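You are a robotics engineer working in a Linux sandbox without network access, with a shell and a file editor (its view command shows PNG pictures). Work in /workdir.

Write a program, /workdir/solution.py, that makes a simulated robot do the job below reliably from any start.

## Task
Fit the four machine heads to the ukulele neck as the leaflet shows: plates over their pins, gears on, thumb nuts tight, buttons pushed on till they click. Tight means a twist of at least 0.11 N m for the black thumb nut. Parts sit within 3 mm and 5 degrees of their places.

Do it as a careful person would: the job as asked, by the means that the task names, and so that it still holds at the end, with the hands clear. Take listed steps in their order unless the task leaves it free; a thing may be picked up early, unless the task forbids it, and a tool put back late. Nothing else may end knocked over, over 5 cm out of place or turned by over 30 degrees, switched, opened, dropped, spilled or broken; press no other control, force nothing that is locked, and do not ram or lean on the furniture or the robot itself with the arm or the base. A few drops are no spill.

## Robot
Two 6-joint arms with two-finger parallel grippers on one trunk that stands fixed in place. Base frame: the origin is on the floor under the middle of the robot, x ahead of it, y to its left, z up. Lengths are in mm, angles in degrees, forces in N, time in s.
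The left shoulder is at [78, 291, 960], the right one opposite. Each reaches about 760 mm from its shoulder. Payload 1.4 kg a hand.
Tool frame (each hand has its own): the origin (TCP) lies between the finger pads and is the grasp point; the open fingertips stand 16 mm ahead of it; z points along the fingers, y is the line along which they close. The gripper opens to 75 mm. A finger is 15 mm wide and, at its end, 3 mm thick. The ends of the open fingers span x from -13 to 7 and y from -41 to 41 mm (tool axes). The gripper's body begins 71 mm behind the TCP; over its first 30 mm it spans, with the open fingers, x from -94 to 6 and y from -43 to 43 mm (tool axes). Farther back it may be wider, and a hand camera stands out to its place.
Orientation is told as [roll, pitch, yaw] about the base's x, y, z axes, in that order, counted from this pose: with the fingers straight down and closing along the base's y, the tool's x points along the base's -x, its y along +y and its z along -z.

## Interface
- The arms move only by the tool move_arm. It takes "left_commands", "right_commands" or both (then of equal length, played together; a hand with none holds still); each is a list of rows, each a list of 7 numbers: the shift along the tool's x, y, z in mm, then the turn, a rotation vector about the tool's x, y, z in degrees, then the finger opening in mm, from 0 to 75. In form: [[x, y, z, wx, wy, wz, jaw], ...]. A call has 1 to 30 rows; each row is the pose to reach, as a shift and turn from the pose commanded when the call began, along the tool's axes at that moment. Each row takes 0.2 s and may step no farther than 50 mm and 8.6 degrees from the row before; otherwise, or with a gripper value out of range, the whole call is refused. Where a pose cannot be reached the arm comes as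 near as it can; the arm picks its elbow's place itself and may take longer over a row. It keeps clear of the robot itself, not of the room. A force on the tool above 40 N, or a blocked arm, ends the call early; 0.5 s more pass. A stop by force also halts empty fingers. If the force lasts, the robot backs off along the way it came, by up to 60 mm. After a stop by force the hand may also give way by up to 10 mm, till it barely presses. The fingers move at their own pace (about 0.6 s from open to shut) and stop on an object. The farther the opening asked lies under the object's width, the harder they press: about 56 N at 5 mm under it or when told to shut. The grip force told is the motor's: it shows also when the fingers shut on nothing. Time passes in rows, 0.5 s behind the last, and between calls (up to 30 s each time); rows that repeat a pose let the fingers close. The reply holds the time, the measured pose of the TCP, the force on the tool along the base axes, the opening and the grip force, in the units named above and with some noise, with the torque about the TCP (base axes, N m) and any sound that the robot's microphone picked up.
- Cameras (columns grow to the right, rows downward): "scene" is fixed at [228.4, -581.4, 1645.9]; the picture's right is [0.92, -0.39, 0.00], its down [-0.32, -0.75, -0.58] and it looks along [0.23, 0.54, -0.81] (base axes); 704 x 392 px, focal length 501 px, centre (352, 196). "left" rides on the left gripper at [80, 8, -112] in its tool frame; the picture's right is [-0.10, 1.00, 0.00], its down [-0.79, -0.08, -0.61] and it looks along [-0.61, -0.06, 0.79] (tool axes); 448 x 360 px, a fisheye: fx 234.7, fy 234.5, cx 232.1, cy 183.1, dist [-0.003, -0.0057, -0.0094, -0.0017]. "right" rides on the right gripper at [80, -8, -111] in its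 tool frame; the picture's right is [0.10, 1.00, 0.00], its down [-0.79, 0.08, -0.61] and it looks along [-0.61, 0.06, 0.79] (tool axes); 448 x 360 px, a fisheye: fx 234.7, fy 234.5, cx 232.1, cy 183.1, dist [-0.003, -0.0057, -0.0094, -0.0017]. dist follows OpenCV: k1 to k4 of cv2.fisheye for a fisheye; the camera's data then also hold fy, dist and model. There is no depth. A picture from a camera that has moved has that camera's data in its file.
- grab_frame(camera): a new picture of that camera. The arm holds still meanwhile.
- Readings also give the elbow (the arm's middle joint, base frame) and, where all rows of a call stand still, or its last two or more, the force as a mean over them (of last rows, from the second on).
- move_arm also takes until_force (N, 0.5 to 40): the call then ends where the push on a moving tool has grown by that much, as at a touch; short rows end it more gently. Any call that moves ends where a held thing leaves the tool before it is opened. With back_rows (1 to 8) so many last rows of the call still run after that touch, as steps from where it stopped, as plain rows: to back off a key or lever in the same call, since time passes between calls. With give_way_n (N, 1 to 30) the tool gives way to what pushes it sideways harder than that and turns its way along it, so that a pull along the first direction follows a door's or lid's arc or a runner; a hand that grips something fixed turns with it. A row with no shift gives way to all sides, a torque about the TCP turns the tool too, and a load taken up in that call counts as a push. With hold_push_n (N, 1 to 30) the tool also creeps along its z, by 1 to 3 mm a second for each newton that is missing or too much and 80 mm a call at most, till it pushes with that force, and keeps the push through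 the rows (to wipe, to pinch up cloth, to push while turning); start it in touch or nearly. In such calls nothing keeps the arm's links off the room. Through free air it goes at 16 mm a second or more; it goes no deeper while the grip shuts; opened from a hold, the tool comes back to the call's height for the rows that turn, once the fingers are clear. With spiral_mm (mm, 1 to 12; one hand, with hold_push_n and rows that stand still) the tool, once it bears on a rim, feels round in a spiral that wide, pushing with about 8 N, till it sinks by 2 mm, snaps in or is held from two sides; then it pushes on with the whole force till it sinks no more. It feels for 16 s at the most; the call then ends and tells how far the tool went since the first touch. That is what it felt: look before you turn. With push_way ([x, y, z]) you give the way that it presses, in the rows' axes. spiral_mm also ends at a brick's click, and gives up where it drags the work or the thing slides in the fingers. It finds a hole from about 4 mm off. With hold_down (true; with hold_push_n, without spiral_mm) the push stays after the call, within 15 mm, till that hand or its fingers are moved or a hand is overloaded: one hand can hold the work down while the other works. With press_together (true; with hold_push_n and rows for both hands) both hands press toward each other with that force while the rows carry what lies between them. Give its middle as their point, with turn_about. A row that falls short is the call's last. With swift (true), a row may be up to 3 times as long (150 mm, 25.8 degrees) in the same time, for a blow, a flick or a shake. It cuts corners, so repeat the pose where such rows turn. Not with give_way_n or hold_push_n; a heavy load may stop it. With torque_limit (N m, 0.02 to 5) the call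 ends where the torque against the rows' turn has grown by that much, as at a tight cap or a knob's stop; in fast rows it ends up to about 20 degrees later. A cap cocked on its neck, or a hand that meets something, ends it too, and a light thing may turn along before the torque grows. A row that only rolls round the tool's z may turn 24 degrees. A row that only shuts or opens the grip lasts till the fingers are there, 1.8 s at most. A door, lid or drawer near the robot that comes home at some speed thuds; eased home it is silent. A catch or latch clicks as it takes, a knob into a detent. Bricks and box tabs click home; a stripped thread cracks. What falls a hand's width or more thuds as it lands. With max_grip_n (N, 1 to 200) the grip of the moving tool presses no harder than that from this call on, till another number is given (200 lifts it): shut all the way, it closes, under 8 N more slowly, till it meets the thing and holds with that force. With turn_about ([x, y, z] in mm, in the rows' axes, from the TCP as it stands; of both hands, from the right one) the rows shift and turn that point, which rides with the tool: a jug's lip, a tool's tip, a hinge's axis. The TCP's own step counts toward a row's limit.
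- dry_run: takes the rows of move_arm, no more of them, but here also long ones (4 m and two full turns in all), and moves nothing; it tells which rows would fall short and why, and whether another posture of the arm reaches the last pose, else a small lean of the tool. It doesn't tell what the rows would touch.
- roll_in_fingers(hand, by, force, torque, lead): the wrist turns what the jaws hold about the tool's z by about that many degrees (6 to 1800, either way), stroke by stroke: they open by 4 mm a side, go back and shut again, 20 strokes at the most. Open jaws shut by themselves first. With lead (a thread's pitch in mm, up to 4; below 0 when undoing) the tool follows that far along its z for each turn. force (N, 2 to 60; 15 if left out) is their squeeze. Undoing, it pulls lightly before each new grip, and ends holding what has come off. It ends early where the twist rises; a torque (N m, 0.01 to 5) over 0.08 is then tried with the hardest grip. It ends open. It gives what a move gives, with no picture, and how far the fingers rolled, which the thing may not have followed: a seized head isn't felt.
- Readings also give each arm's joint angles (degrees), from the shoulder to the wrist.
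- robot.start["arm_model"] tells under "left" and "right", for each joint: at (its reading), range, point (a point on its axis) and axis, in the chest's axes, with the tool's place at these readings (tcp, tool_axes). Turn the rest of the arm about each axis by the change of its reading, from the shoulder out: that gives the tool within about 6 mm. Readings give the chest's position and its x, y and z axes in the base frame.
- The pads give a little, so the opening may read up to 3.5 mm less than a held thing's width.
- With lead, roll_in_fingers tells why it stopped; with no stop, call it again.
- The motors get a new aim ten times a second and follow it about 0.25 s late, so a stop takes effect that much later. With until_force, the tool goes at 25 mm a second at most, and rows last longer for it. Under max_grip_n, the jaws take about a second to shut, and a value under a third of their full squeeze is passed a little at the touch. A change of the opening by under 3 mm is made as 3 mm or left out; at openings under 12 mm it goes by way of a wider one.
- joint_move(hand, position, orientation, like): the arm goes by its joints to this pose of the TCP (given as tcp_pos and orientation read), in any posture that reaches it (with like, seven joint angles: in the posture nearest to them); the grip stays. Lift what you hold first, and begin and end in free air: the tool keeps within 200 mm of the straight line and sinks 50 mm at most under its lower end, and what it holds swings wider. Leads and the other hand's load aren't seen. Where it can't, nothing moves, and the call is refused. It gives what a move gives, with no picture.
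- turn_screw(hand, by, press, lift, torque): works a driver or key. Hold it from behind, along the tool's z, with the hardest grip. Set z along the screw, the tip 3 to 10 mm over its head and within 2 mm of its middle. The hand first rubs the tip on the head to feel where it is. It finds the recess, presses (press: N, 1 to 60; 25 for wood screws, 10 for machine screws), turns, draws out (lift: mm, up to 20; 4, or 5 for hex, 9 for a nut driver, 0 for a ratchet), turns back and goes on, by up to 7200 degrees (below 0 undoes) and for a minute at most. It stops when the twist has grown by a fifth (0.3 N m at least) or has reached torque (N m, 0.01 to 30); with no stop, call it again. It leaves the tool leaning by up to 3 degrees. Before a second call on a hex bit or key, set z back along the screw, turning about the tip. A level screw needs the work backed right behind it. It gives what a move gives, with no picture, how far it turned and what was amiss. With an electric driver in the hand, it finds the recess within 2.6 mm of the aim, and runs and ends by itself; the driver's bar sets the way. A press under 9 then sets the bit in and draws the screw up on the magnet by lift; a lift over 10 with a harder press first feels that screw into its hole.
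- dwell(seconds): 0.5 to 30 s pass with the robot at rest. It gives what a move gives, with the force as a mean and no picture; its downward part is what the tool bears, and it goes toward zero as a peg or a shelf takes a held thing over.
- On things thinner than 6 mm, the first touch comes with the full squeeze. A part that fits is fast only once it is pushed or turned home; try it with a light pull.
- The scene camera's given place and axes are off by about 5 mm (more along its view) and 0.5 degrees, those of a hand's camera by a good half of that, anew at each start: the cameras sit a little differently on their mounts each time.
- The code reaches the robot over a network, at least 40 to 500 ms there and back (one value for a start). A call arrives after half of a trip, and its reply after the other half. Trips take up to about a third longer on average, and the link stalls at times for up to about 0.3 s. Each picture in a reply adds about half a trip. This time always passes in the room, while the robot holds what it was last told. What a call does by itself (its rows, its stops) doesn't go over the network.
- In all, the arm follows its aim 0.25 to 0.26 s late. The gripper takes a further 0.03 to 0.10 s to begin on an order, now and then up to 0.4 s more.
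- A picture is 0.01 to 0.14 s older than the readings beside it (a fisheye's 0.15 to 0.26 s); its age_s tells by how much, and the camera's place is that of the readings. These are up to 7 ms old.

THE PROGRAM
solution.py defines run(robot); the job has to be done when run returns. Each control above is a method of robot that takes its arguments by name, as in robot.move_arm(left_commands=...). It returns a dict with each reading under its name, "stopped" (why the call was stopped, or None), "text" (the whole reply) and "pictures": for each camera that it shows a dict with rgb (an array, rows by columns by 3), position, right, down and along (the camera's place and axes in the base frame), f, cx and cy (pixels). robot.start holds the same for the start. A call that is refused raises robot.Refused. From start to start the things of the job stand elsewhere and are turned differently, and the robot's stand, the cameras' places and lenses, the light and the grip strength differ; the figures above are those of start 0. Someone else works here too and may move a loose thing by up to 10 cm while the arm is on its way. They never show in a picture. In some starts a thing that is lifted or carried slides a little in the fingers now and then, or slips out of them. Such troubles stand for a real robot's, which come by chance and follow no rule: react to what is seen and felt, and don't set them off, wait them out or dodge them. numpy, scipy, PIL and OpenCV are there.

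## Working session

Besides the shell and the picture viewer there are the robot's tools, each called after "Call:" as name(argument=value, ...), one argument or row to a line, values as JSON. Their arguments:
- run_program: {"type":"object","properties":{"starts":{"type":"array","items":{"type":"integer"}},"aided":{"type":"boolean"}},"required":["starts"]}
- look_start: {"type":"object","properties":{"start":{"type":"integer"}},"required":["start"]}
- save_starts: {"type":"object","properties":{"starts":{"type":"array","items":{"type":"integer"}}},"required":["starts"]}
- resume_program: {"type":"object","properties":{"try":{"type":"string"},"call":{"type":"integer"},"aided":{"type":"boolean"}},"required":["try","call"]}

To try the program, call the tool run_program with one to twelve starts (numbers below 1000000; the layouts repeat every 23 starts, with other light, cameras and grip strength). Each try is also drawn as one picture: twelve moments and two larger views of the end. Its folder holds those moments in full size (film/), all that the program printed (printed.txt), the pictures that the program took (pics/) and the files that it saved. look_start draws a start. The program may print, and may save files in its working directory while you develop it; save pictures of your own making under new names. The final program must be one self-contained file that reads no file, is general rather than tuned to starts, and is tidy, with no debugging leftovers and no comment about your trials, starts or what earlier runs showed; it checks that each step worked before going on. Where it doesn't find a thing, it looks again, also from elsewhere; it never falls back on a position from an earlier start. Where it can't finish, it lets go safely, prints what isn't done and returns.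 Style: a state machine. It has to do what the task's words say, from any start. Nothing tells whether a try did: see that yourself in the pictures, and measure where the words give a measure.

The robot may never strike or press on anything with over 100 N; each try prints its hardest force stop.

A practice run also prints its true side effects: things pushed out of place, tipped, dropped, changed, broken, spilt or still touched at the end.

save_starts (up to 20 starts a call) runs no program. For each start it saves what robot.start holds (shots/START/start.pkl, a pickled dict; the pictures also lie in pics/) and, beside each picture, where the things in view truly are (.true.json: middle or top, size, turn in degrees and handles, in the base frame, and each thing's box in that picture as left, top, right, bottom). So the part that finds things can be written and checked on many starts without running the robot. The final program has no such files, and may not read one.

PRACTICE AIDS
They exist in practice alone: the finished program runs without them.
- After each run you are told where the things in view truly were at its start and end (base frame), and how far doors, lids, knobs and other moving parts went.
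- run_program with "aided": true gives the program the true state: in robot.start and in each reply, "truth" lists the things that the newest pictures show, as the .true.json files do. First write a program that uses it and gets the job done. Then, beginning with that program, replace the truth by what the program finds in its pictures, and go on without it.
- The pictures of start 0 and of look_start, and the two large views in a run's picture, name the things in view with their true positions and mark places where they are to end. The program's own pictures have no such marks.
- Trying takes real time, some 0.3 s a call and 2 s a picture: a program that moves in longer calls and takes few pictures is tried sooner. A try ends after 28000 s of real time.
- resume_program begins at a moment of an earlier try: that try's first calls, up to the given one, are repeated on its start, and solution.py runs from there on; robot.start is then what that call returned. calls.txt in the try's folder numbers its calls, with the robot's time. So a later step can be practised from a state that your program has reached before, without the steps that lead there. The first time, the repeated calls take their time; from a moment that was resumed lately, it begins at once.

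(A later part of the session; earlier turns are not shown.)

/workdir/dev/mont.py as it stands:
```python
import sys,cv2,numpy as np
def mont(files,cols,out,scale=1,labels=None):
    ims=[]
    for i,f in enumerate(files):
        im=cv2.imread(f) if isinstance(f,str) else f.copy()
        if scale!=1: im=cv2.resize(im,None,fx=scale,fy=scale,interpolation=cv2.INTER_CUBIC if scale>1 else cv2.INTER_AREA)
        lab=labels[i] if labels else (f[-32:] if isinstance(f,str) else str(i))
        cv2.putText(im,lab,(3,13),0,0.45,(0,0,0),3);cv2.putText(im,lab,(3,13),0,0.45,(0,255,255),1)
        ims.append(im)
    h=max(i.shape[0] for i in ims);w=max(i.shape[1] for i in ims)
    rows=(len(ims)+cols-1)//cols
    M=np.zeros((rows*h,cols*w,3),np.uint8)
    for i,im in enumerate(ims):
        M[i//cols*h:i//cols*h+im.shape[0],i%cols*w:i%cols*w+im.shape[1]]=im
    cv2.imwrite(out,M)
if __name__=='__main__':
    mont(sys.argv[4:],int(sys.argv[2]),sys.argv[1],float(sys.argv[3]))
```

View /workdir/out/m.png

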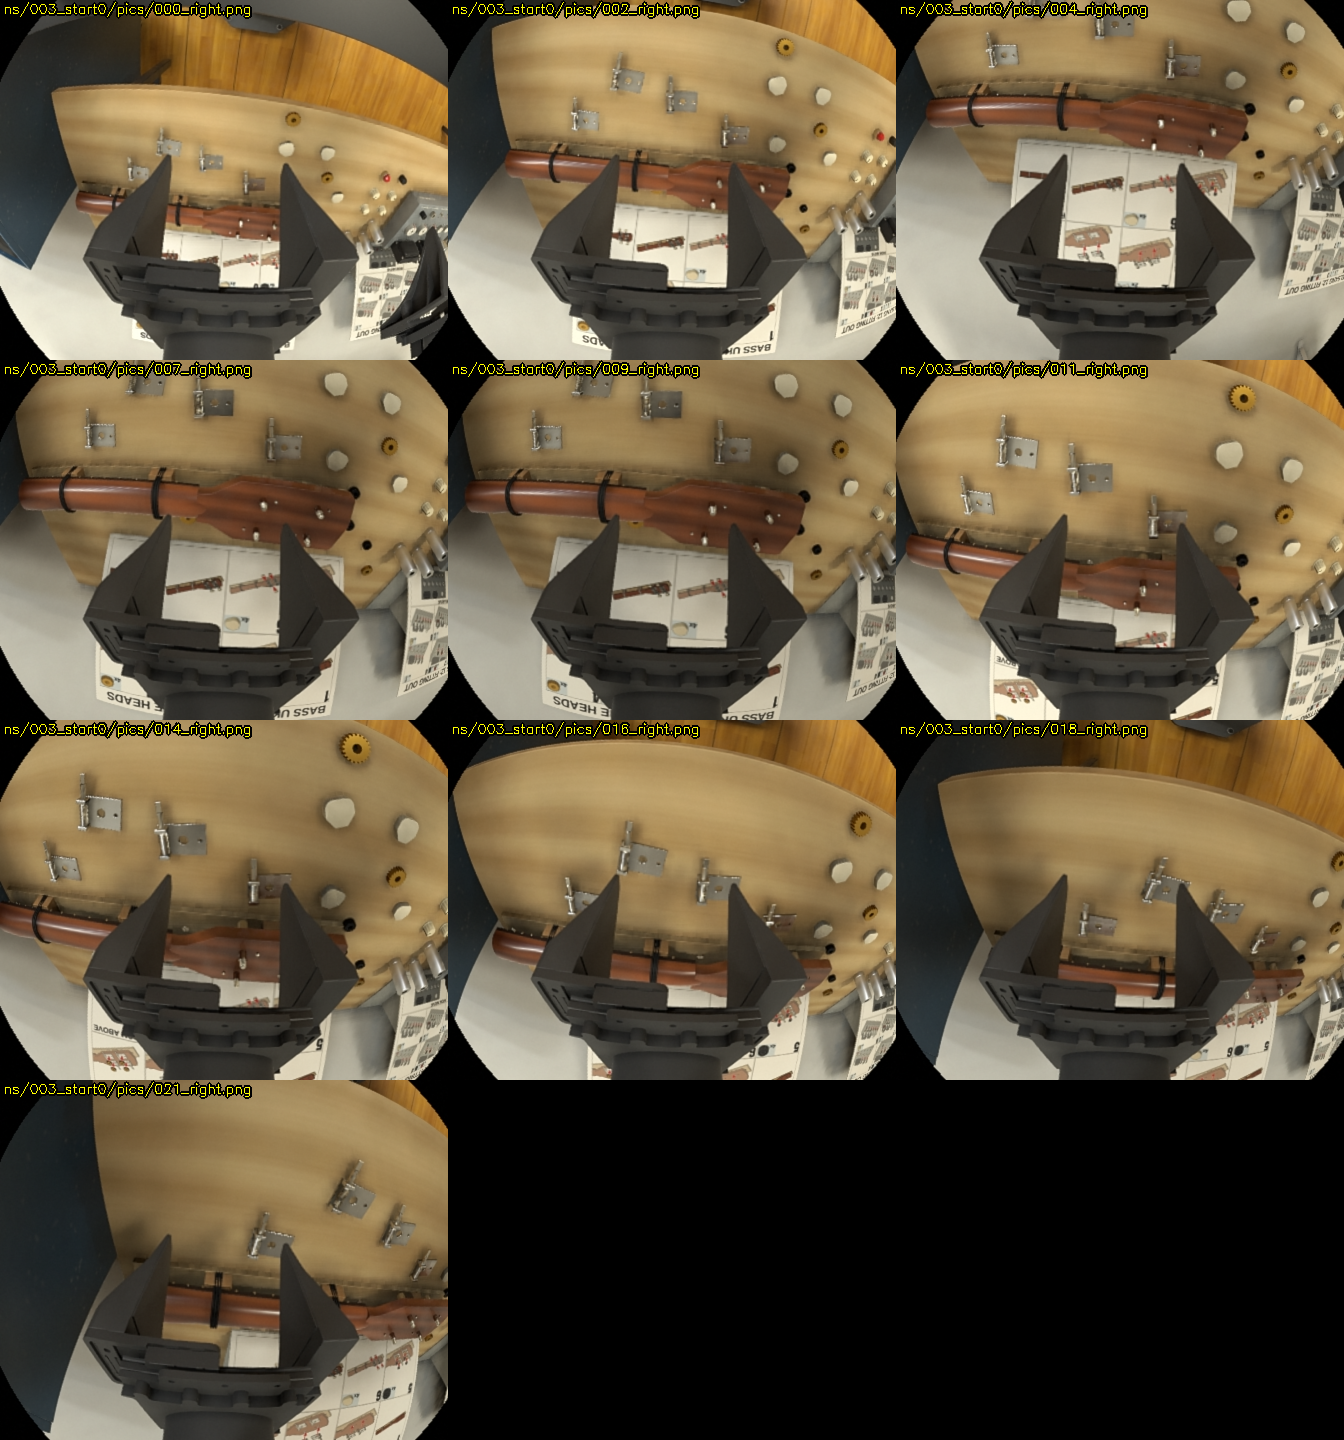

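View /workdir/runs/003_start0/film.png

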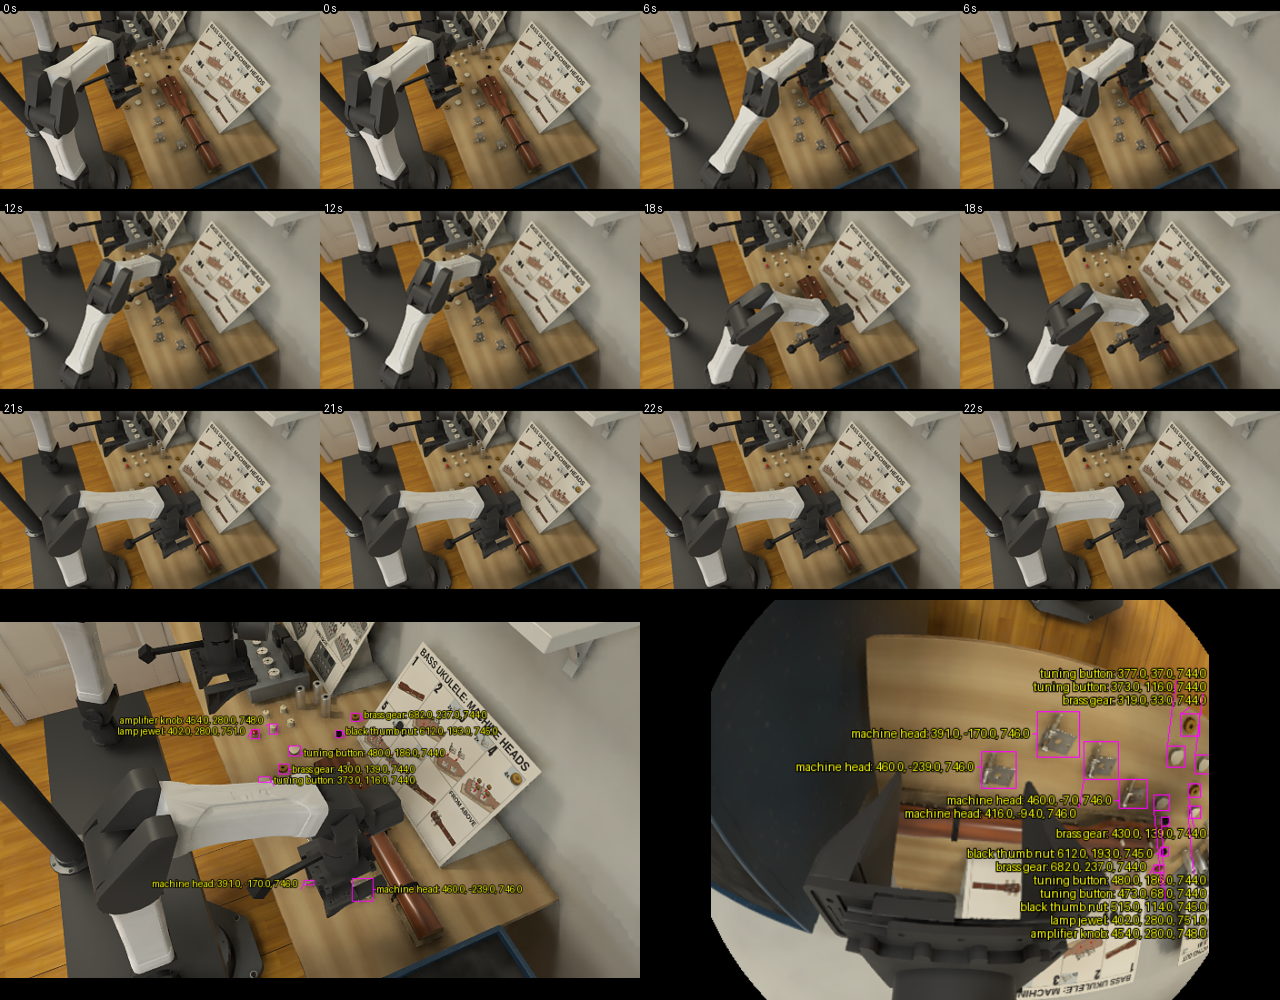

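```bash
cd /workdir; cat > dev/base.py <<'E'
import numpy as np, cv2, json, pickle
from scipy.spatial.transform import Rotation as Rot
R0=np.diag([-1.,1.,-1.])
def rpy2R(o): return Rot.from_euler('xyz',o,degrees=True).as_matrix()@R0
def R2rpy(R): return Rot.from_matrix(R@R0).as_euler('xyz',degrees=True)
def rot(v): return cv2.Rodrigues(np.radians(np.asarray(v,float)))[0]
def rotvec(R): return Rot.from_matrix(R).as_rotvec(degrees=True)
IDX=[0,1,3,4,5,6]
class Kin:
    def __init__(s,start,side):
        m=start['arm_model'][side]
        s.q0=np.array(m['at'])[IDX]; s.rng=np.array(m['range'])[IDX]
        c=np.array(start['chest position']); 
        s.pt=np.array(m['point'])[IDX]+c; a=np.array(m['axis'])[IDX]; s.ax=a/np.linalg.norm(a,axis=1)[:,None]
        s.p0=np.array(m['tcp'])+c; s.R0=Rot.from_matrix(np.array(m['tool_axes']).T).as_matrix()
    def fk(s,q,jac=False):
        R=np.eye(3);t=np.zeros(3);A=[];P=[]
        for i in range(6):
            A.append(R@s.ax[i]);P.append(R@s.pt[i]+t)
            Ri=rot(s.ax[i]*(q[i]-s.q0[i]))
            t=R@(s.pt[i]-Ri@s.pt[i])+t; R=R@Ri
        p=R@s.p0+t;R=R@s.R0
        if not jac: return p,R
        A=np.array(A);P=np.array(P)
        return p,R,np.vstack([np.cross(A,p-P).T*np.pi/180,A.T]),P
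    def ik(s,p,R,q=None):
        q=s.q0.copy() if q is None else np.array(q,float)
        lo=s.rng[:,0].copy();hi=s.rng[:,1].copy();lo[2]=16
        for it in range(60):
            pp,RR,J,_=s.fk(q,True)
            e=np.r_[p-pp,4*rotvec(R@RR.T)];J[3:]*=4
            if np.abs(e).max()<0.05:break
            dq=np.linalg.solve(J.T@J+0.05*np.eye(6),J.T@e)
            dq*=min(1,20/np.abs(dq).max())
            q=np.clip(q+dq,lo,hi)
        return q,np.linalg.norm(e)
class Arm:
    def __init__(s,robot,side):
        s.r=robot; s.side=side; s.last=robot.start; s.jaw=robot.start[side+'_finger_gap']
        s.cp,s.cR=s.pose(); s.k=Kin(robot.start,side)
    def q(s): return np.array(s.last[s.side+'_joint angles'])[IDX]
    def pose(s):
        return np.array(s.last[s.side+'_tcp_pos'],float), rpy2R(s.last[s.side+'_orientation'])
    def rows(s,p,R,jaw,step=40,astep=8):
        d=s.cR.T@(p-s.cp); w=Rot.from_matrix(s.cR.T@R).as_rotvec(degrees=True)
        n=int(max(1,np.ceil(np.linalg.norm(d)/step),np.ceil(np.linalg.norm(w)/astep)))
        return [[*map(float,d*(i+1)/n),*map(float,w*(i+1)/n),float(jaw)] for i in range(n)]
    def go(s,p,o,jaw=None,step=40,hold=0,**kw):
        p=np.array(p,float); R=rpy2R(o) if np.ndim(o)==1 else o
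        if jaw is not None: s.jaw=jaw
        q,e=s.k.ik(p,R,s.q())
        if e>1: print('UNREACHABLE',p,R2rpy(R).round(),q.round(),e); return
        rows=s.rows(p,R,min(75,s.jaw),step); rows+= [rows[-1]]*hold
        s.last=s.r.move_arm(**{s.side+'_commands':rows},**kw)
        s.cp,s.cR=p,R
        mp,mR=s.pose()
        print(s.side,'cmd',p.round(1),R2rpy(R).round(1),'got',mp,s.last[s.side+'_orientation'],'F',s.last[s.side+'_force'],'gap',s.last[s.side+'_finger_gap'],'t',s.last['t'],s.last['stopped'],s.q(),(s.q()-q).round(1))
        return s.last
def toolR(az,tilt,roll=0):
    "az: heading of the lean; tilt: fingers lean outward; roll about tool z"
    return rot([0,0,az])@rot([0,-tilt,0])@R0@rot([0,0,roll])
E
cat > dev/t1.py <<'E'
import sys;sys.path.insert(0,'dev')
from base import *
d=pickle.load(open('shots/0/start.pkl','rb'))
k=Kin(d,'right')
print(k.fk([27.7,37.4,61.6,80.9,90.1,27.7]))
for z in (745,790,830,880):
  for tilt in (0,10,20,30,45):
    o=[]
    for roll in (0,45,90,115):
        r=300;q=None
        while True:
            qq,e=k.ik(np.array([60+r,-300,z]),toolR(0,tilt,roll),q)
            if e>0.5 and q is not None:break
            if e<=0.5:q=qq
            r+=5
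            if r>900:break
        o.append(r-5)
    print(z,tilt,o)
E
python3 dev/t1.py
```

```text
(array([398.76970718, -99.40999873, 950.5523501 ]), array([[-9.99997217e-01, -9.97836810e-06,  2.35927061e-03],
       [-1.14936885e-05,  9.99999794e-01, -6.42270748e-04],
       [-2.35926371e-03, -6.42296077e-04, -9.99997011e-01]]))
745 0 [490, 500, 530, 550]
745 10 [530, 545, 575, 590]
745 20 [575, 585, 615, 630]
745 30 [615, 625, 650, 670]
745 45 [670, 680, 700, 710]
790 0 [485, 495, 525, 545]
790 10 [525, 540, 570, 590]
790 20 [570, 580, 610, 630]
790 30 [610, 625, 650, 670]
790 45 [670, 680, 700, 715]
830 0 [480, 490, 520, 540]
830 10 [520, 530, 565, 580]
830 20 [565, 575, 605, 625]
830 30 [605, 620, 645, 665]
830 45 [670, 675, 700, 715]
880 0 [460, 475, 505, 520]
880 10 [505, 520, 550, 570]
880 20 [550, 560, 595, 615]
880 30 [595, 605, 635, 655]
880 45 [660, 670, 695, 710]
```

```bash
cd /workdir; cat >> dev/base.py <<'E'
class Cam:
    def __init__(s,p):
        s.t=np.array(p['position'],float); s.R=Rot.from_matrix(np.array([p['right'],p['down'],p['along']],float).T).as_matrix()
        s.f=p['f'];s.fy=p.get('fy',p['f']);s.cx=p['cx'];s.cy=p['cy'];s.k=p.get('dist');s.rgb=p.get('rgb')
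    def projc(s,X):
        X=np.asarray(X,float)
        if s.k is None: return np.stack([s.f*X[...,0]/X[...,2]+s.cx,s.fy*X[...,1]/X[...,2]+s.cy],-1)
        r=np.hypot(X[...,0],X[...,1])+1e-9;th=np.arctan2(r,X[...,2]);t2=th*th;k=s.k
        d=th*(1+t2*(k[0]+t2*(k[1]+t2*(k[2]+t2*k[3]))))/r
        return np.stack([s.f*d*X[...,0]+s.cx,s.fy*d*X[...,1]+s.cy],-1)
    def proj(s,X): return s.projc((np.asarray(X,float)-s.t)@s.R)
    def rayc(s,uv):
        uv=np.asarray(uv,float);x=(uv[...,0]-s.cx)/s.f;y=(uv[...,1]-s.cy)/s.fy
        if s.k is None:
            v=np.stack([x,y,np.ones_like(x)],-1);return v/np.linalg.norm(v,axis=-1,keepdims=True)
        d=np.hypot(x,y)+1e-9;th=d.copy();k=s.k
        for _ in range(8):
            t2=th*th;th=d/(1+t2*(k[0]+t2*(k[1]+t2*(k[2]+t2*k[3]))))
        return np.stack([np.sin(th)*x/d,np.sin(th)*y/d,np.cos(th)],-1)
    def ray(s,uv): return s.rayc(uv)@s.R.T
    def onz(s,uv,z):
        r=s.ray(uv);return s.t+r*((z-s.t[2])/r[...,2])[...,None]
def loadcam(path):
    p=json.load(open(path.replace('.png','.json')));p['rgb']=cv2.imread(path)[...,::-1].copy();return Cam(p)
def tri(cams,uvs):
    A=np.zeros((3,3));b=np.zeros(3)
    for c,uv in zip(cams,uvs):
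        r=c.ray(uv);M=np.eye(3)-np.outer(r,r);A+=M;b+=M@c.t
    return np.linalg.solve(A,b)
def ortho(c,x0,x1,y0,y1,z,s=1.0):
    "top view: x up, y to the left"
    xs=np.arange(x1,x0,-1/s);ys=np.arange(y1,y0,-1/s)
    X=np.stack([*np.meshgrid(xs,ys,indexing='ij'),np.full((len(xs),len(ys)),z)],-1)
    uv=c.proj(X).astype(np.float32)
    return cv2.remap(c.rgb,uv[...,0],uv[...,1],cv2.INTER_CUBIC)
E
cat > dev/t1.py <<'E'
import sys;sys.path.insert(0,'dev')
from base import *
from mont import mont
c=loadcam('shots/0/pics/000_scene.png')
print(c.onz([[384,145],[497,268]],740))
ims=[]
for s in range(20):
    c=loadcam(f'shots/{s}/pics/000_scene.png')
    im=ortho(c,200,750,-450,350,775,0.42)[...,::-1].copy()
    for b in (300,-300):
        cv2.circle(im,(int((350-b)*.42),int((750-60)*.42)),int(530*.42),(0,255,0),1)
    ims.append(im)
mont(ims,4,'out/m.png')
E
python3 dev/t1.py
```

```text
[[ 611.52058602  128.2734367   740.        ]
 [ 682.02075323 -260.01459283  740.        ]]
```

View /workdir/out/m.png

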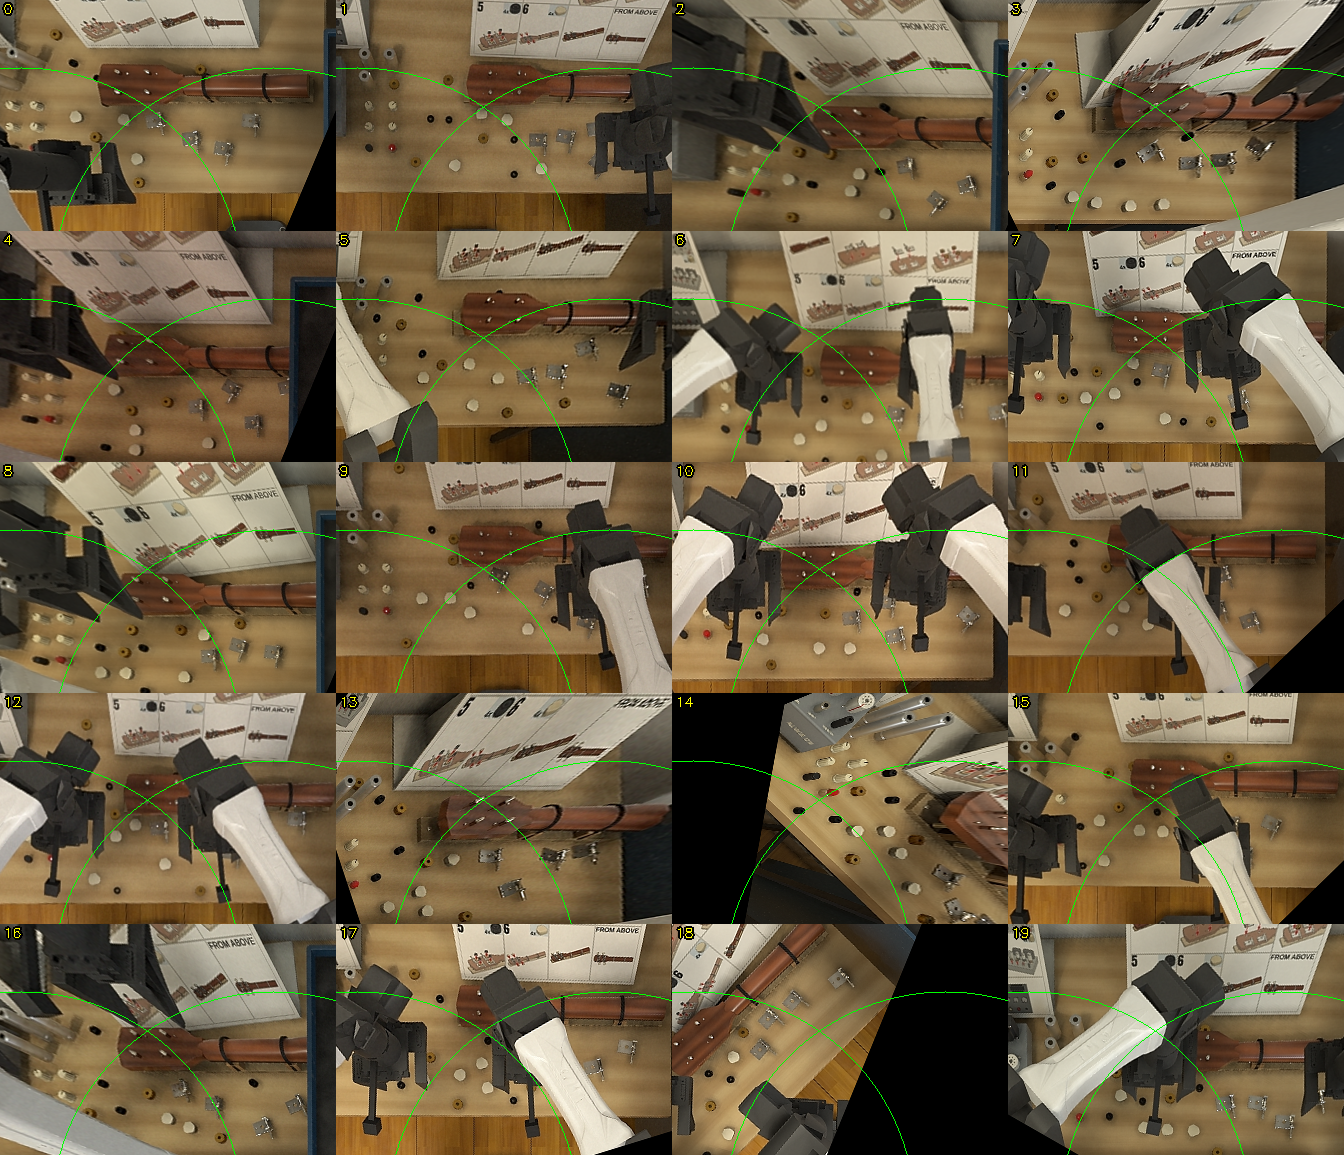

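Call:
save_starts(
  starts=[20,21,22,37,41],
)

```text
shots/20: start.pkl, pics/000_scene.true.json, pics/000_right.true.json, pics/000_left.true.json
shots/21: start.pkl, pics/000_scene.true.json, pics/000_right.true.json, pics/000_left.true.json
shots/22: start.pkl, pics/000_scene.true.json, pics/000_right.true.json, pics/000_left.true.json
shots/37: start.pkl, pics/000_scene.true.json, pics/000_right.true.json, pics/000_left.true.json
shots/41: start.pkl, pics/000_scene.true.json, pics/000_right.true.json, pics/000_left.true.json
```

```bash
cd /workdir; cat > dev/t1.py <<'E'
import sys;sys.path.insert(0,'dev')
from base import *
from mont import mont
for s in list(range(8,23))+[37,41]:
    th={}
    for c in ['scene','left','right']:
        for t in json.load(open(f'shots/{s}/pics/000_{c}.true.json'))['things']:
            th[(t['name'],tuple(t['centre']))]=t
    print(s,end=' ')
    for n in ['machine head','brass gear','black thumb nut','tuning button']:
        print(n.split()[-1],' '.join(f"{k[1][0]:.0f},{k[1][1]:.0f}"+(f",{t['yaw']:.0f}" if n[0] in 'mt' else '') for k,t in th.items() if k[0]==n),end=' | ')
    print(set(k[1][2] for k in th))
mont([f'shots/{s}/pics/000_scene.png' for s in (14,18,37,22)],2,'out/m.png')
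E
python3 dev/t1.py
```

```text
8 head 303,-122,-88 329,-190,-107 312,-277,-97 374,-419,-86 | gear 379,-52 324,88 394,-198 380,70 | nut 334,40 336,147 227,36 | button 273,142,-78 272,80,-120 365,-111,-82 261,-63,-93 | {744.0, 745.0, 746.0, 751.0}
9 head 475,-37,-114 441,-147,-120 362,-252,-108 453,-385,-80 | gear 577,68 324,186 525,70 752,199 | nut 610,-140 600,121 377,-176 463,27 | button 433,146,-75 432,77,-83 397,29,-78 355,-111,-92 | {744.0, 745.0, 746.0}
10 head 381,-74,-85 419,-157,-93 337,-181,-77 386,-350,-133 | gear 378,227 278,124 403,-9 410,99 | nut 455,-86 579,199 304,209 399,154 | button 453,195,-109 341,144,-112 317,-68,-66 318,7,-59 | {744.0, 745.0, 746.0}
11 head 401,-75,-96 394,-156,-77 477,-168,-72 366,-236,-72 | gear 454,36 436,141 509,118 674,284 | nut 568,196 479,-78 518,205 478,185 | button 403,218,-113 356,102,-124 411,74,-94 368,16,-69 | {744.0, 745.0, 746.0}
12 head 416,-32,-86 354,-208,-97 351,-272,-91 436,-367,-90 | gear 461,77 541,152 273,-131 679,145 | nut 275,72 635,139 528,90 | button 303,129,-81 407,75,-88 435,27,-88 339,-45,-75 | {744.0, 745.0, 746.0, 751.0}
13 head 366,-74,-93 283,-130,-69 367,-229,-107 378,-314,-83 | gear 564,259 362,86 499,152 224,-11 | nut 324,216 392,156 522,205 | button 248,188,-58 238,90,-96 287,107,-96 368,24,-38 | {744.0, 745.0, 746.0, 751.0}
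14 head 300,-339,-124 218,-360,-155 175,-438,-135 111,-538,-154 | gear 397,-275 521,-134 348,-117 196,-294 | nut 567,-211 450,-74 498,-216 472,16 | button 421,-123,-145 420,-201,-157 365,-228,-124 277,-258,-115 | {744.0, 745.0, 746.0}
15 head 444,-112,-99 441,-184,-99 363,-220,-89 440,-283,-114 | gear 614,-181 488,88 572,114 588,53 | nut 661,196 343,176 440,182 476,-7 | button 356,122,-95 455,134,-99 429,-21,-82 431,36,-82 | {744.0, 745.0, 746.0}
16 head 363,-50,-76 326,-129,-92 269,-256,-70 323,-339,-66 | gear 251,-148 362,30 314,179 | nut 520,162 387,144 387,-232 320,100 | button 264,141,-50 246,82,-130 299,-19,-92 277,-73,-84 | {744.0, 745.0, 746.0, 751.0}
17 head 447,-117,-53 392,-207,-95 403,-280,-76 452,-358,-99 | gear 363,-125 639,160 435,122 322,55 | nut 368,192 477,-19 578,98 331,-82 | button 379,136,-99 393,48,-126 421,-4,-66 362,-18,-78 | {744.0, 745.0, 746.0}
18 head 460,139,-41 535,119,-43 579,59,-41 631,-52,-52 | gear 540,454 487,406 329,269 509,189 | nut 210,279 450,429 409,273 394,220 | button 320,148,-41 262,226,-28 450,212,-62 363,123,-27 | {744.0, 745.0, 746.0}
19 head 323,-178,-82 323,-253,-98 276,-319,-95 333,-395,-84 | gear 412,90 214,-155 513,-129 348,-41 | nut 341,26 305,108 372,-113 516,94 | button 355,80,-70 276,23,-108 271,-33,-85 268,-97,-68 | {744.0, 745.0, 746.0}
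20 head 384,-126,-86 478,-191,-94 365,-240,-86 398,-333,-64 | gear 390,188 758,90 649,90 605,42 | nut 561,81 326,64 413,-187 775,136 | button 494,121,-108 484,57,-124 422,15,-71 483,-77,-70 | {744.0, 745.0, 746.0}
21 head 412,-129,-84 436,-210,-99 458,-282,-101 421,-351,-101 | gear 551,82 434,-1 326,-198 | nut 495,-117 498,-184 651,137 433,55 | button 456,161,-48 446,-65,-128 387,-16,-80 335,-105,-77 | {744.0, 745.0, 746.0, 751.0}
22 head 458,-124,-91 399,-213,-97 475,-219,-92 466,-312,-109 | gear 585,116 590,179 444,-59 329,72 | nut 490,104 363,-136 315,178 475,56 | button 479,156,-99 433,88,-95 455,5,-116 388,11,-78 | {744.0, 745.0, 746.0}
37 head 300,-339,-124 218,-360,-155 175,-438,-135 111,-538,-154 | gear 397,-275 521,-134 348,-117 196,-294 | nut 567,-211 450,-74 498,-216 472,16 | button 421,-123,-145 420,-201,-157 365,-228,-124 277,-258,-115 | {744.0, 745.0, 746.0}
41 head 460,139,-41 535,119,-43 579,59,-41 631,-52,-52 | gear 540,454 487,406 329,269 509,189 | nut 210,279 450,429 409,273 394,220 | button 320,148,-41 262,226,-28 450,212,-62 363,123,-27 | {744.0, 745.0, 746.0}
```

View /workdir/out/m.png

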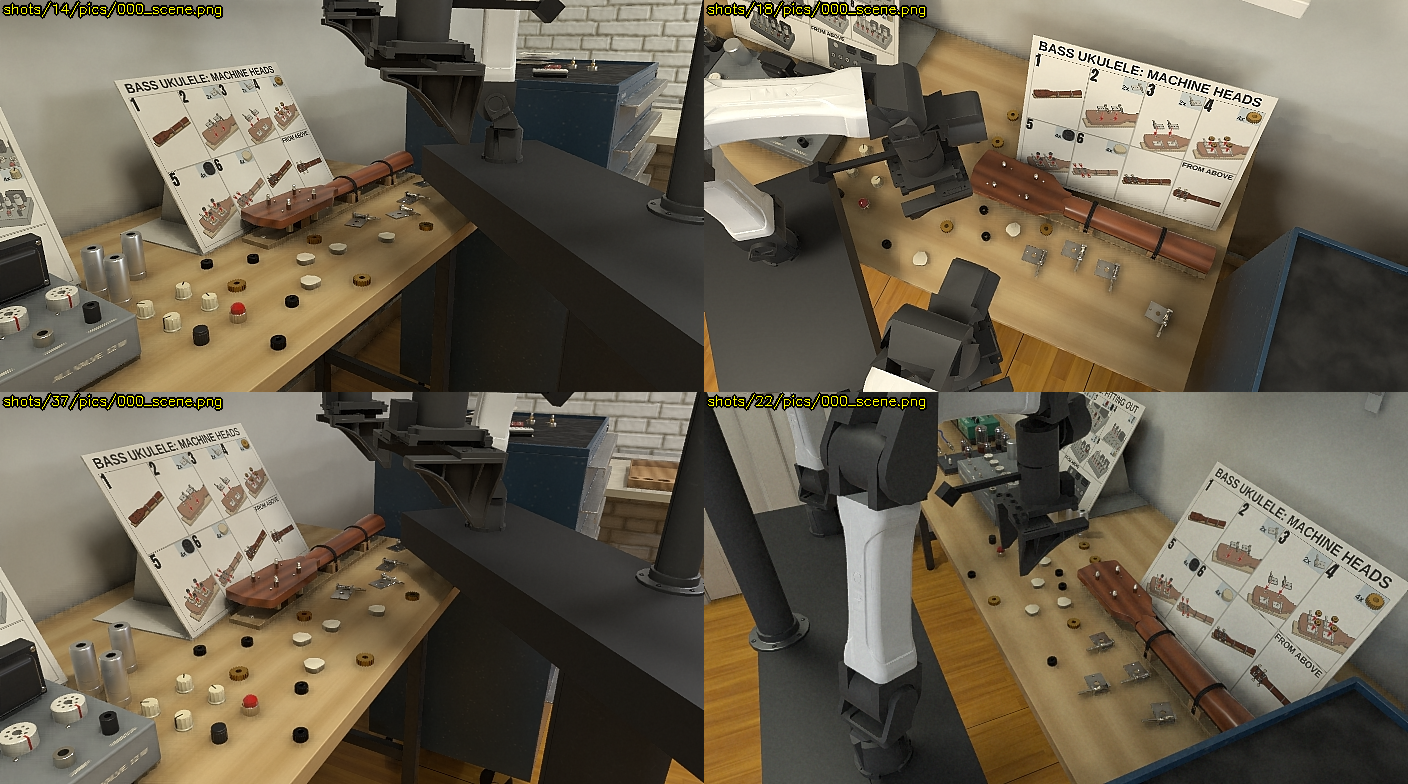

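```bash
cd /workdir; cat dev/base.py > solution.py; cat >> solution.py <<'E'
def run(robot):
    R=Arm(robot,'right'); L=Arm(robot,'left')
    g=lambda c='right': robot.grab_frame(camera=c)
    L.go([250,330,980],[0,0,0])
    R.go([450,-100,980],toolR(0,40))
    R.go([640,-150,990],toolR(0,70)); g()
    R.go([640,-60,990],toolR(10,70)); g()
    R.go([630,30,990],toolR(10,70)); g()
    R.go([600,30,890],toolR(10,60)); g()
    R.go([600,-60,890],toolR(10,60)); g()
    R.go([610,-150,890],toolR(0,60)); g()
    R.go([560,20,850],toolR(20,25)); g()
    R.go([575,30,825],toolR(20,30)); g()
    R.go([520,20,830],toolR(20,45)); g()
    R.go([420,-94,850],toolR(0,0))
    R.go([425,-94,765],toolR(0,0)); g()
    R.go([440,-94,775],toolR(0,15)); g()
    R.go([420,-94,850],toolR(0,0))
    R.go([390,37,850],toolR(0,0))
    R.go([390,37,765],toolR(0,0)); g()
    R.go([390,37,775],toolR(0,0,60)); g()
    R.go([390,37,775],toolR(0,0,0))
    R.go([390,37,775],toolR(45,35,0)); g()
    R.go([335,33,770],toolR(0,0,0)); g()
    R.go([335,33,870],toolR(0,0,0))
E
```

```text
(no output)
```

Call:
run_program(
  starts=[0],
)

```text
start 0: the program ran to its end; ended at 48 s after 35 calls; force stops 0; side effects: none; picture: runs/005_start0/film.png
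truly, at the start (base frame, mm): machine head middle [460.0, -7.0, 746.0], turned -80.0 degrees; brass gear middle [596.0, -118.0, 744.0], turned 20.0 degrees; machine head middle [416.0, -94.0, 746.0], turned -85.0 degrees; brass gear middle [430.0, 139.0, 744.0], turned 40.0 degrees; machine head middle [391.0, -170.0, 746.0], turned -99.0 degrees; brass gear middle [319.0, 33.0, 744.0], turned -169.0 degrees; machine head middle [460.0, -239.0, 746.0], turned -95.0 degrees; brass gear middle [682.0, 237.0, 744.0], turned 16.0 degrees; tuning button middle [480.0, 186.0, 744.0], turned -77.0 degrees; black thumb nut middle [612.0, 193.0, 745.0], turned -126.0 degrees; tuning button middle [373.0, 116.0, 744.0], turned -91.0 degrees; black thumb nut middle [574.0, 133.0, 745.0], turned -55.0 degrees; tuning button middle [473.0, 68.0, 744.0], turned -105.0 degrees; black thumb nut middle [515.0, 114.0, 745.0], turned -21.0 degrees; tuning button middle [377.0, 37.0, 744.0], turned -64.0 degrees; lamp jewel middle [402.0, 280.0, 751.0], turned -90.0 degrees
truly, at the end (base frame, mm): machine head middle [460.0, -7.0, 746.0], turned -80.0 degrees; brass gear middle [596.0, -118.0, 744.0], turned 20.0 degrees; machine head middle [416.0, -94.0, 746.0], turned -85.0 degrees; brass gear middle [430.0, 139.0, 744.0], turned 40.0 degrees; machine head middle [391.0, -170.0, 746.0], turned -99.0 degrees; brass gear middle [319.0, 33.0, 744.0], turned -169.0 degrees; machine head middle [460.0, -239.0, 746.0], turned -95.0 degrees; brass gear middle [682.0, 237.0, 744.0], turned 16.0 degrees; tuning button middle [480.0, 186.0, 744.0], turned -77.0 degrees; black thumb nut middle [612.0, 193.0, 745.0], turned -126.0 degrees; tuning button middle [373.0, 116.0, 744.0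], turned -91.0 degrees; black thumb nut middle [574.0, 133.0, 745.0], turned -55.0 degrees; tuning button middle [473.0, 68.0, 744.0], turned -105.0 degrees; black thumb nut middle [515.0, 114.0, 745.0], turned -21.0 degrees; tuning button middle [377.0, 37.0, 744.0], turned -64.0 degrees; fuse cap middle [402.0, 338.0, 749.0], turned -90.0 degrees
9.2  35.4  98.5 -12.  106.2   9.8] [-0.1  0.2 -0.1  0.3 -0.5 -0.1]
UNREACHABLE [560.  20. 850.] [  0. -25.  20.] [33. 79. 16. 68. 96. 12.] 63.87092098375669
UNREACHABLE [575.  30. 825.] [  0. -30.  20.] [34. 80. 16. 57. 97. 12.] 24.10668600073205
right cmd [520.  20. 830.] [ -0. -45.  20.] got [521.4  17.8 832.1] [-0.5, -45.5, 20.3] F [-0.3, 0.6, 0.0] gap 74.9 t 21.1 None [ 37.3  43.5  88.2   4.2 102.5  12.1] [-0.2 -0.5  0.5 -0.5  0.2 -0.5]
right cmd [420. -94. 850.] [0. 0. 0.] got [418.5 -93.8 850.2] [-0.1, -0.1, 0.2] F [-1.0, -1.0, -0.2] gap 74.9 t 24.1 None [27.2 44.9 71.8 63.3 90.1 27. ] [ 0.2 -0.4  0.5 -0.2  0.1 -0. ]
right cmd [425. -94. 765.] [0. 0. 0.] got [425.9 -92.6 768. ] [0.0, -0.4, -0.1] F [-2.0, -1.6, 0.5] gap 74.9 t 25.6 None [26.9 53.1 76.5 50.1 90.2 27. ] [ 0.2 -0.3 -0.3  0.3  0.2  0.3]
right cmd [440. -94. 775.] [  0. -15.   0.] got [440.6 -93.5 773.5] [0.3, -14.7, -0.1] F [1.0, 1.3, -0.3] gap 74.9 t 27.6 None [28.3 43.6 92.1 31.2 96.6 27.6] [-0.2  0.4 -0.4  0.2 -0.5 -0.1]
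right cmd [420. -94. 850.] [0. 0. 0.] got [418.7 -93.6 851.3] [-0.2, 0.0, 0.2] F [-1.8, -0.8, -0.8] gap 74.9 t 29.8 None [27.2 45.  71.3 63.7 90.1 27. ] [ 0.2 -0.2 -0.   0.3  0.1 -0. ]
right cmd [390.  37. 850.] [0. 0. 0.] got [389.8  36.1 851.2] [0.0, -0.1, 0.1] F [-3.2, -1.6, 0.1] gap 74.9 t 31.5 None [42.  60.7 42.5 76.7 90.  41.8] [-0.  -0.4  0.4 -0.1 -0.  -0.2]
right cmd [390.  37. 765.] [0. 0. 0.] got [391.5  38.5 769.4] [0.3, -0.3, 0.1] F [-0.1, 0.3, 0.2] gap 74.9 t 33.0 None [42.  65.  52.9 61.7 90.  41.9] [-0.  -0.3 -0.7  0.5 -0.  -0.1]
right cmd [390.  37. 775.] [  0.   0. -60.] got [388.9  37.7 772.4] [-0.3, 0.1, -59.3] F [1.6, 1.8, -0.6] gap 74.9 t 36.3 None [40.4 53.8 74.2 52.3 89.9 99.8] [ 0.1  0.6 -0.4  0.1 -0.1 -0.5]
right cmd [390.  37. 775.] [0. 0. 0.] got [391.   36.9 776.3] [0.0, -0.3, -0.3] F [-2.4, -1.4, -0.3] gap 74.9 t 39.6 None [42.  64.2 52.9 62.7 90.2 42.3] [-0.  -0.2  0.  -0.   0.2  0.3]
right cmd [390.  37. 775.] [  0. -35.  45.] got [390.6  36.1 773. ] [0.0, -34.6, 44.6] F [2.5, 2.0, -1.2] gap 74.9 t 42.1 None [ 45.6  38.7 107.5  -0.9  90.6   0.8] [-0.1  0.4 -0.4  0.3  0.2  0.2]
right cmd [335.  33. 770.] [0. 0. 0.] got [334.3  34.  772.5] [0.2, -0.4, 0.5] F [-2.2, -2.2, -0.7] gap 74.9 t 45.4 None [46.5 53.  75.6 51.  90.1 45.9] [ 0.3 -0.6  0.5 -0.2  0.1 -0.3]
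right cmd [335.  33. 870.] [0. 0. 0.] got [334.9  32.3 867. ] [-0.4, 0.1, 0.2] F [0.9, 2.7, 0.2] gap 74.9 t 47.7 None [46.2 46.7 64.7 68.9 90.2 46.1] [-0.   0.4 -0.1  0.   0.2 -0.1]
```

```bash
cd /workdir; ls runs/005_start0/pics/*png; python3 - <<'E'
import sys,glob;sys.path.insert(0,'dev')
from mont import *
fs=sorted(glob.glob('runs/005_start0/pics/*right.png'))[1:]
ims=[cv2.imread(f)[:220,30:430][::-1,::-1] for f in fs[:6]]
mont(ims,2,'out/m.png',1.9,[f[-13:] for f in fs[:6]])
E
```

```text
runs/005_start0/pics/000_left.png
runs/005_start0/pics/000_right.png
runs/005_start0/pics/000_scene.png
runs/005_start0/pics/005_right.png
runs/005_start0/pics/007_right.png
runs/005_start0/pics/009_right.png
runs/005_start0/pics/012_right.png
runs/005_start0/pics/014_right.png
runs/005_start0/pics/016_right.png
runs/005_start0/pics/017_right.png
runs/005_start0/pics/019_right.png
runs/005_start0/pics/021_right.png
runs/005_start0/pics/025_right.png
runs/005_start0/pics/027_right.png
runs/005_start0/pics/032_right.png
runs/005_start0/pics/035_right.png
runs/005_start0/pics/039_right.png
runs/005_start0/pics/041_right.png
```

View /workdir/out/m.png

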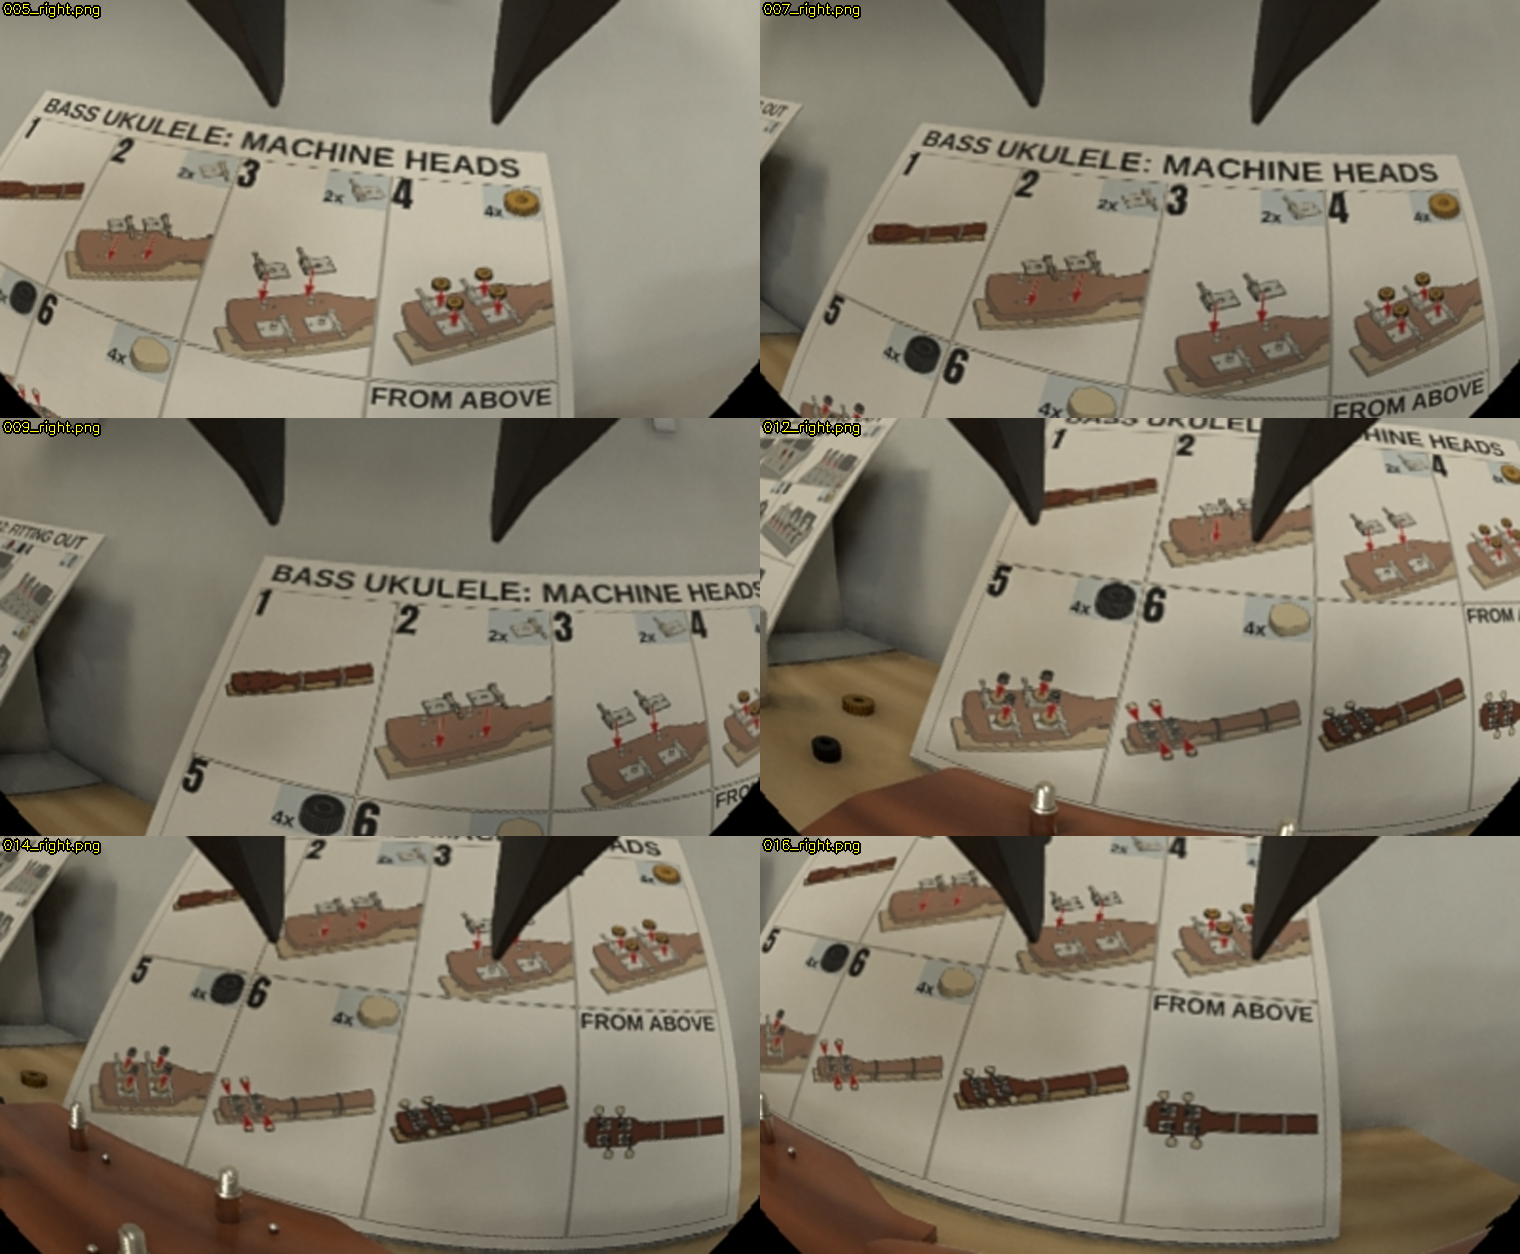

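```bash
cd /workdir; python3 - <<'E'
import sys,glob;sys.path.insert(0,'dev')
from mont import *
fs=[f'runs/005_start0/pics/{n:03d}_right.png' for n in (21,25,27,32,35,39,41,14)]
ims=[cv2.imread(f)[60:240,120:340][::-1,::-1] for f in fs[:7]]+[cv2.imread(fs[7])[0:180,200:420][::-1,::-1]]
mont(ims,4,'out/m.png',2.2,[f[-13:] for f in fs])
E
```

```text
(no output)
```

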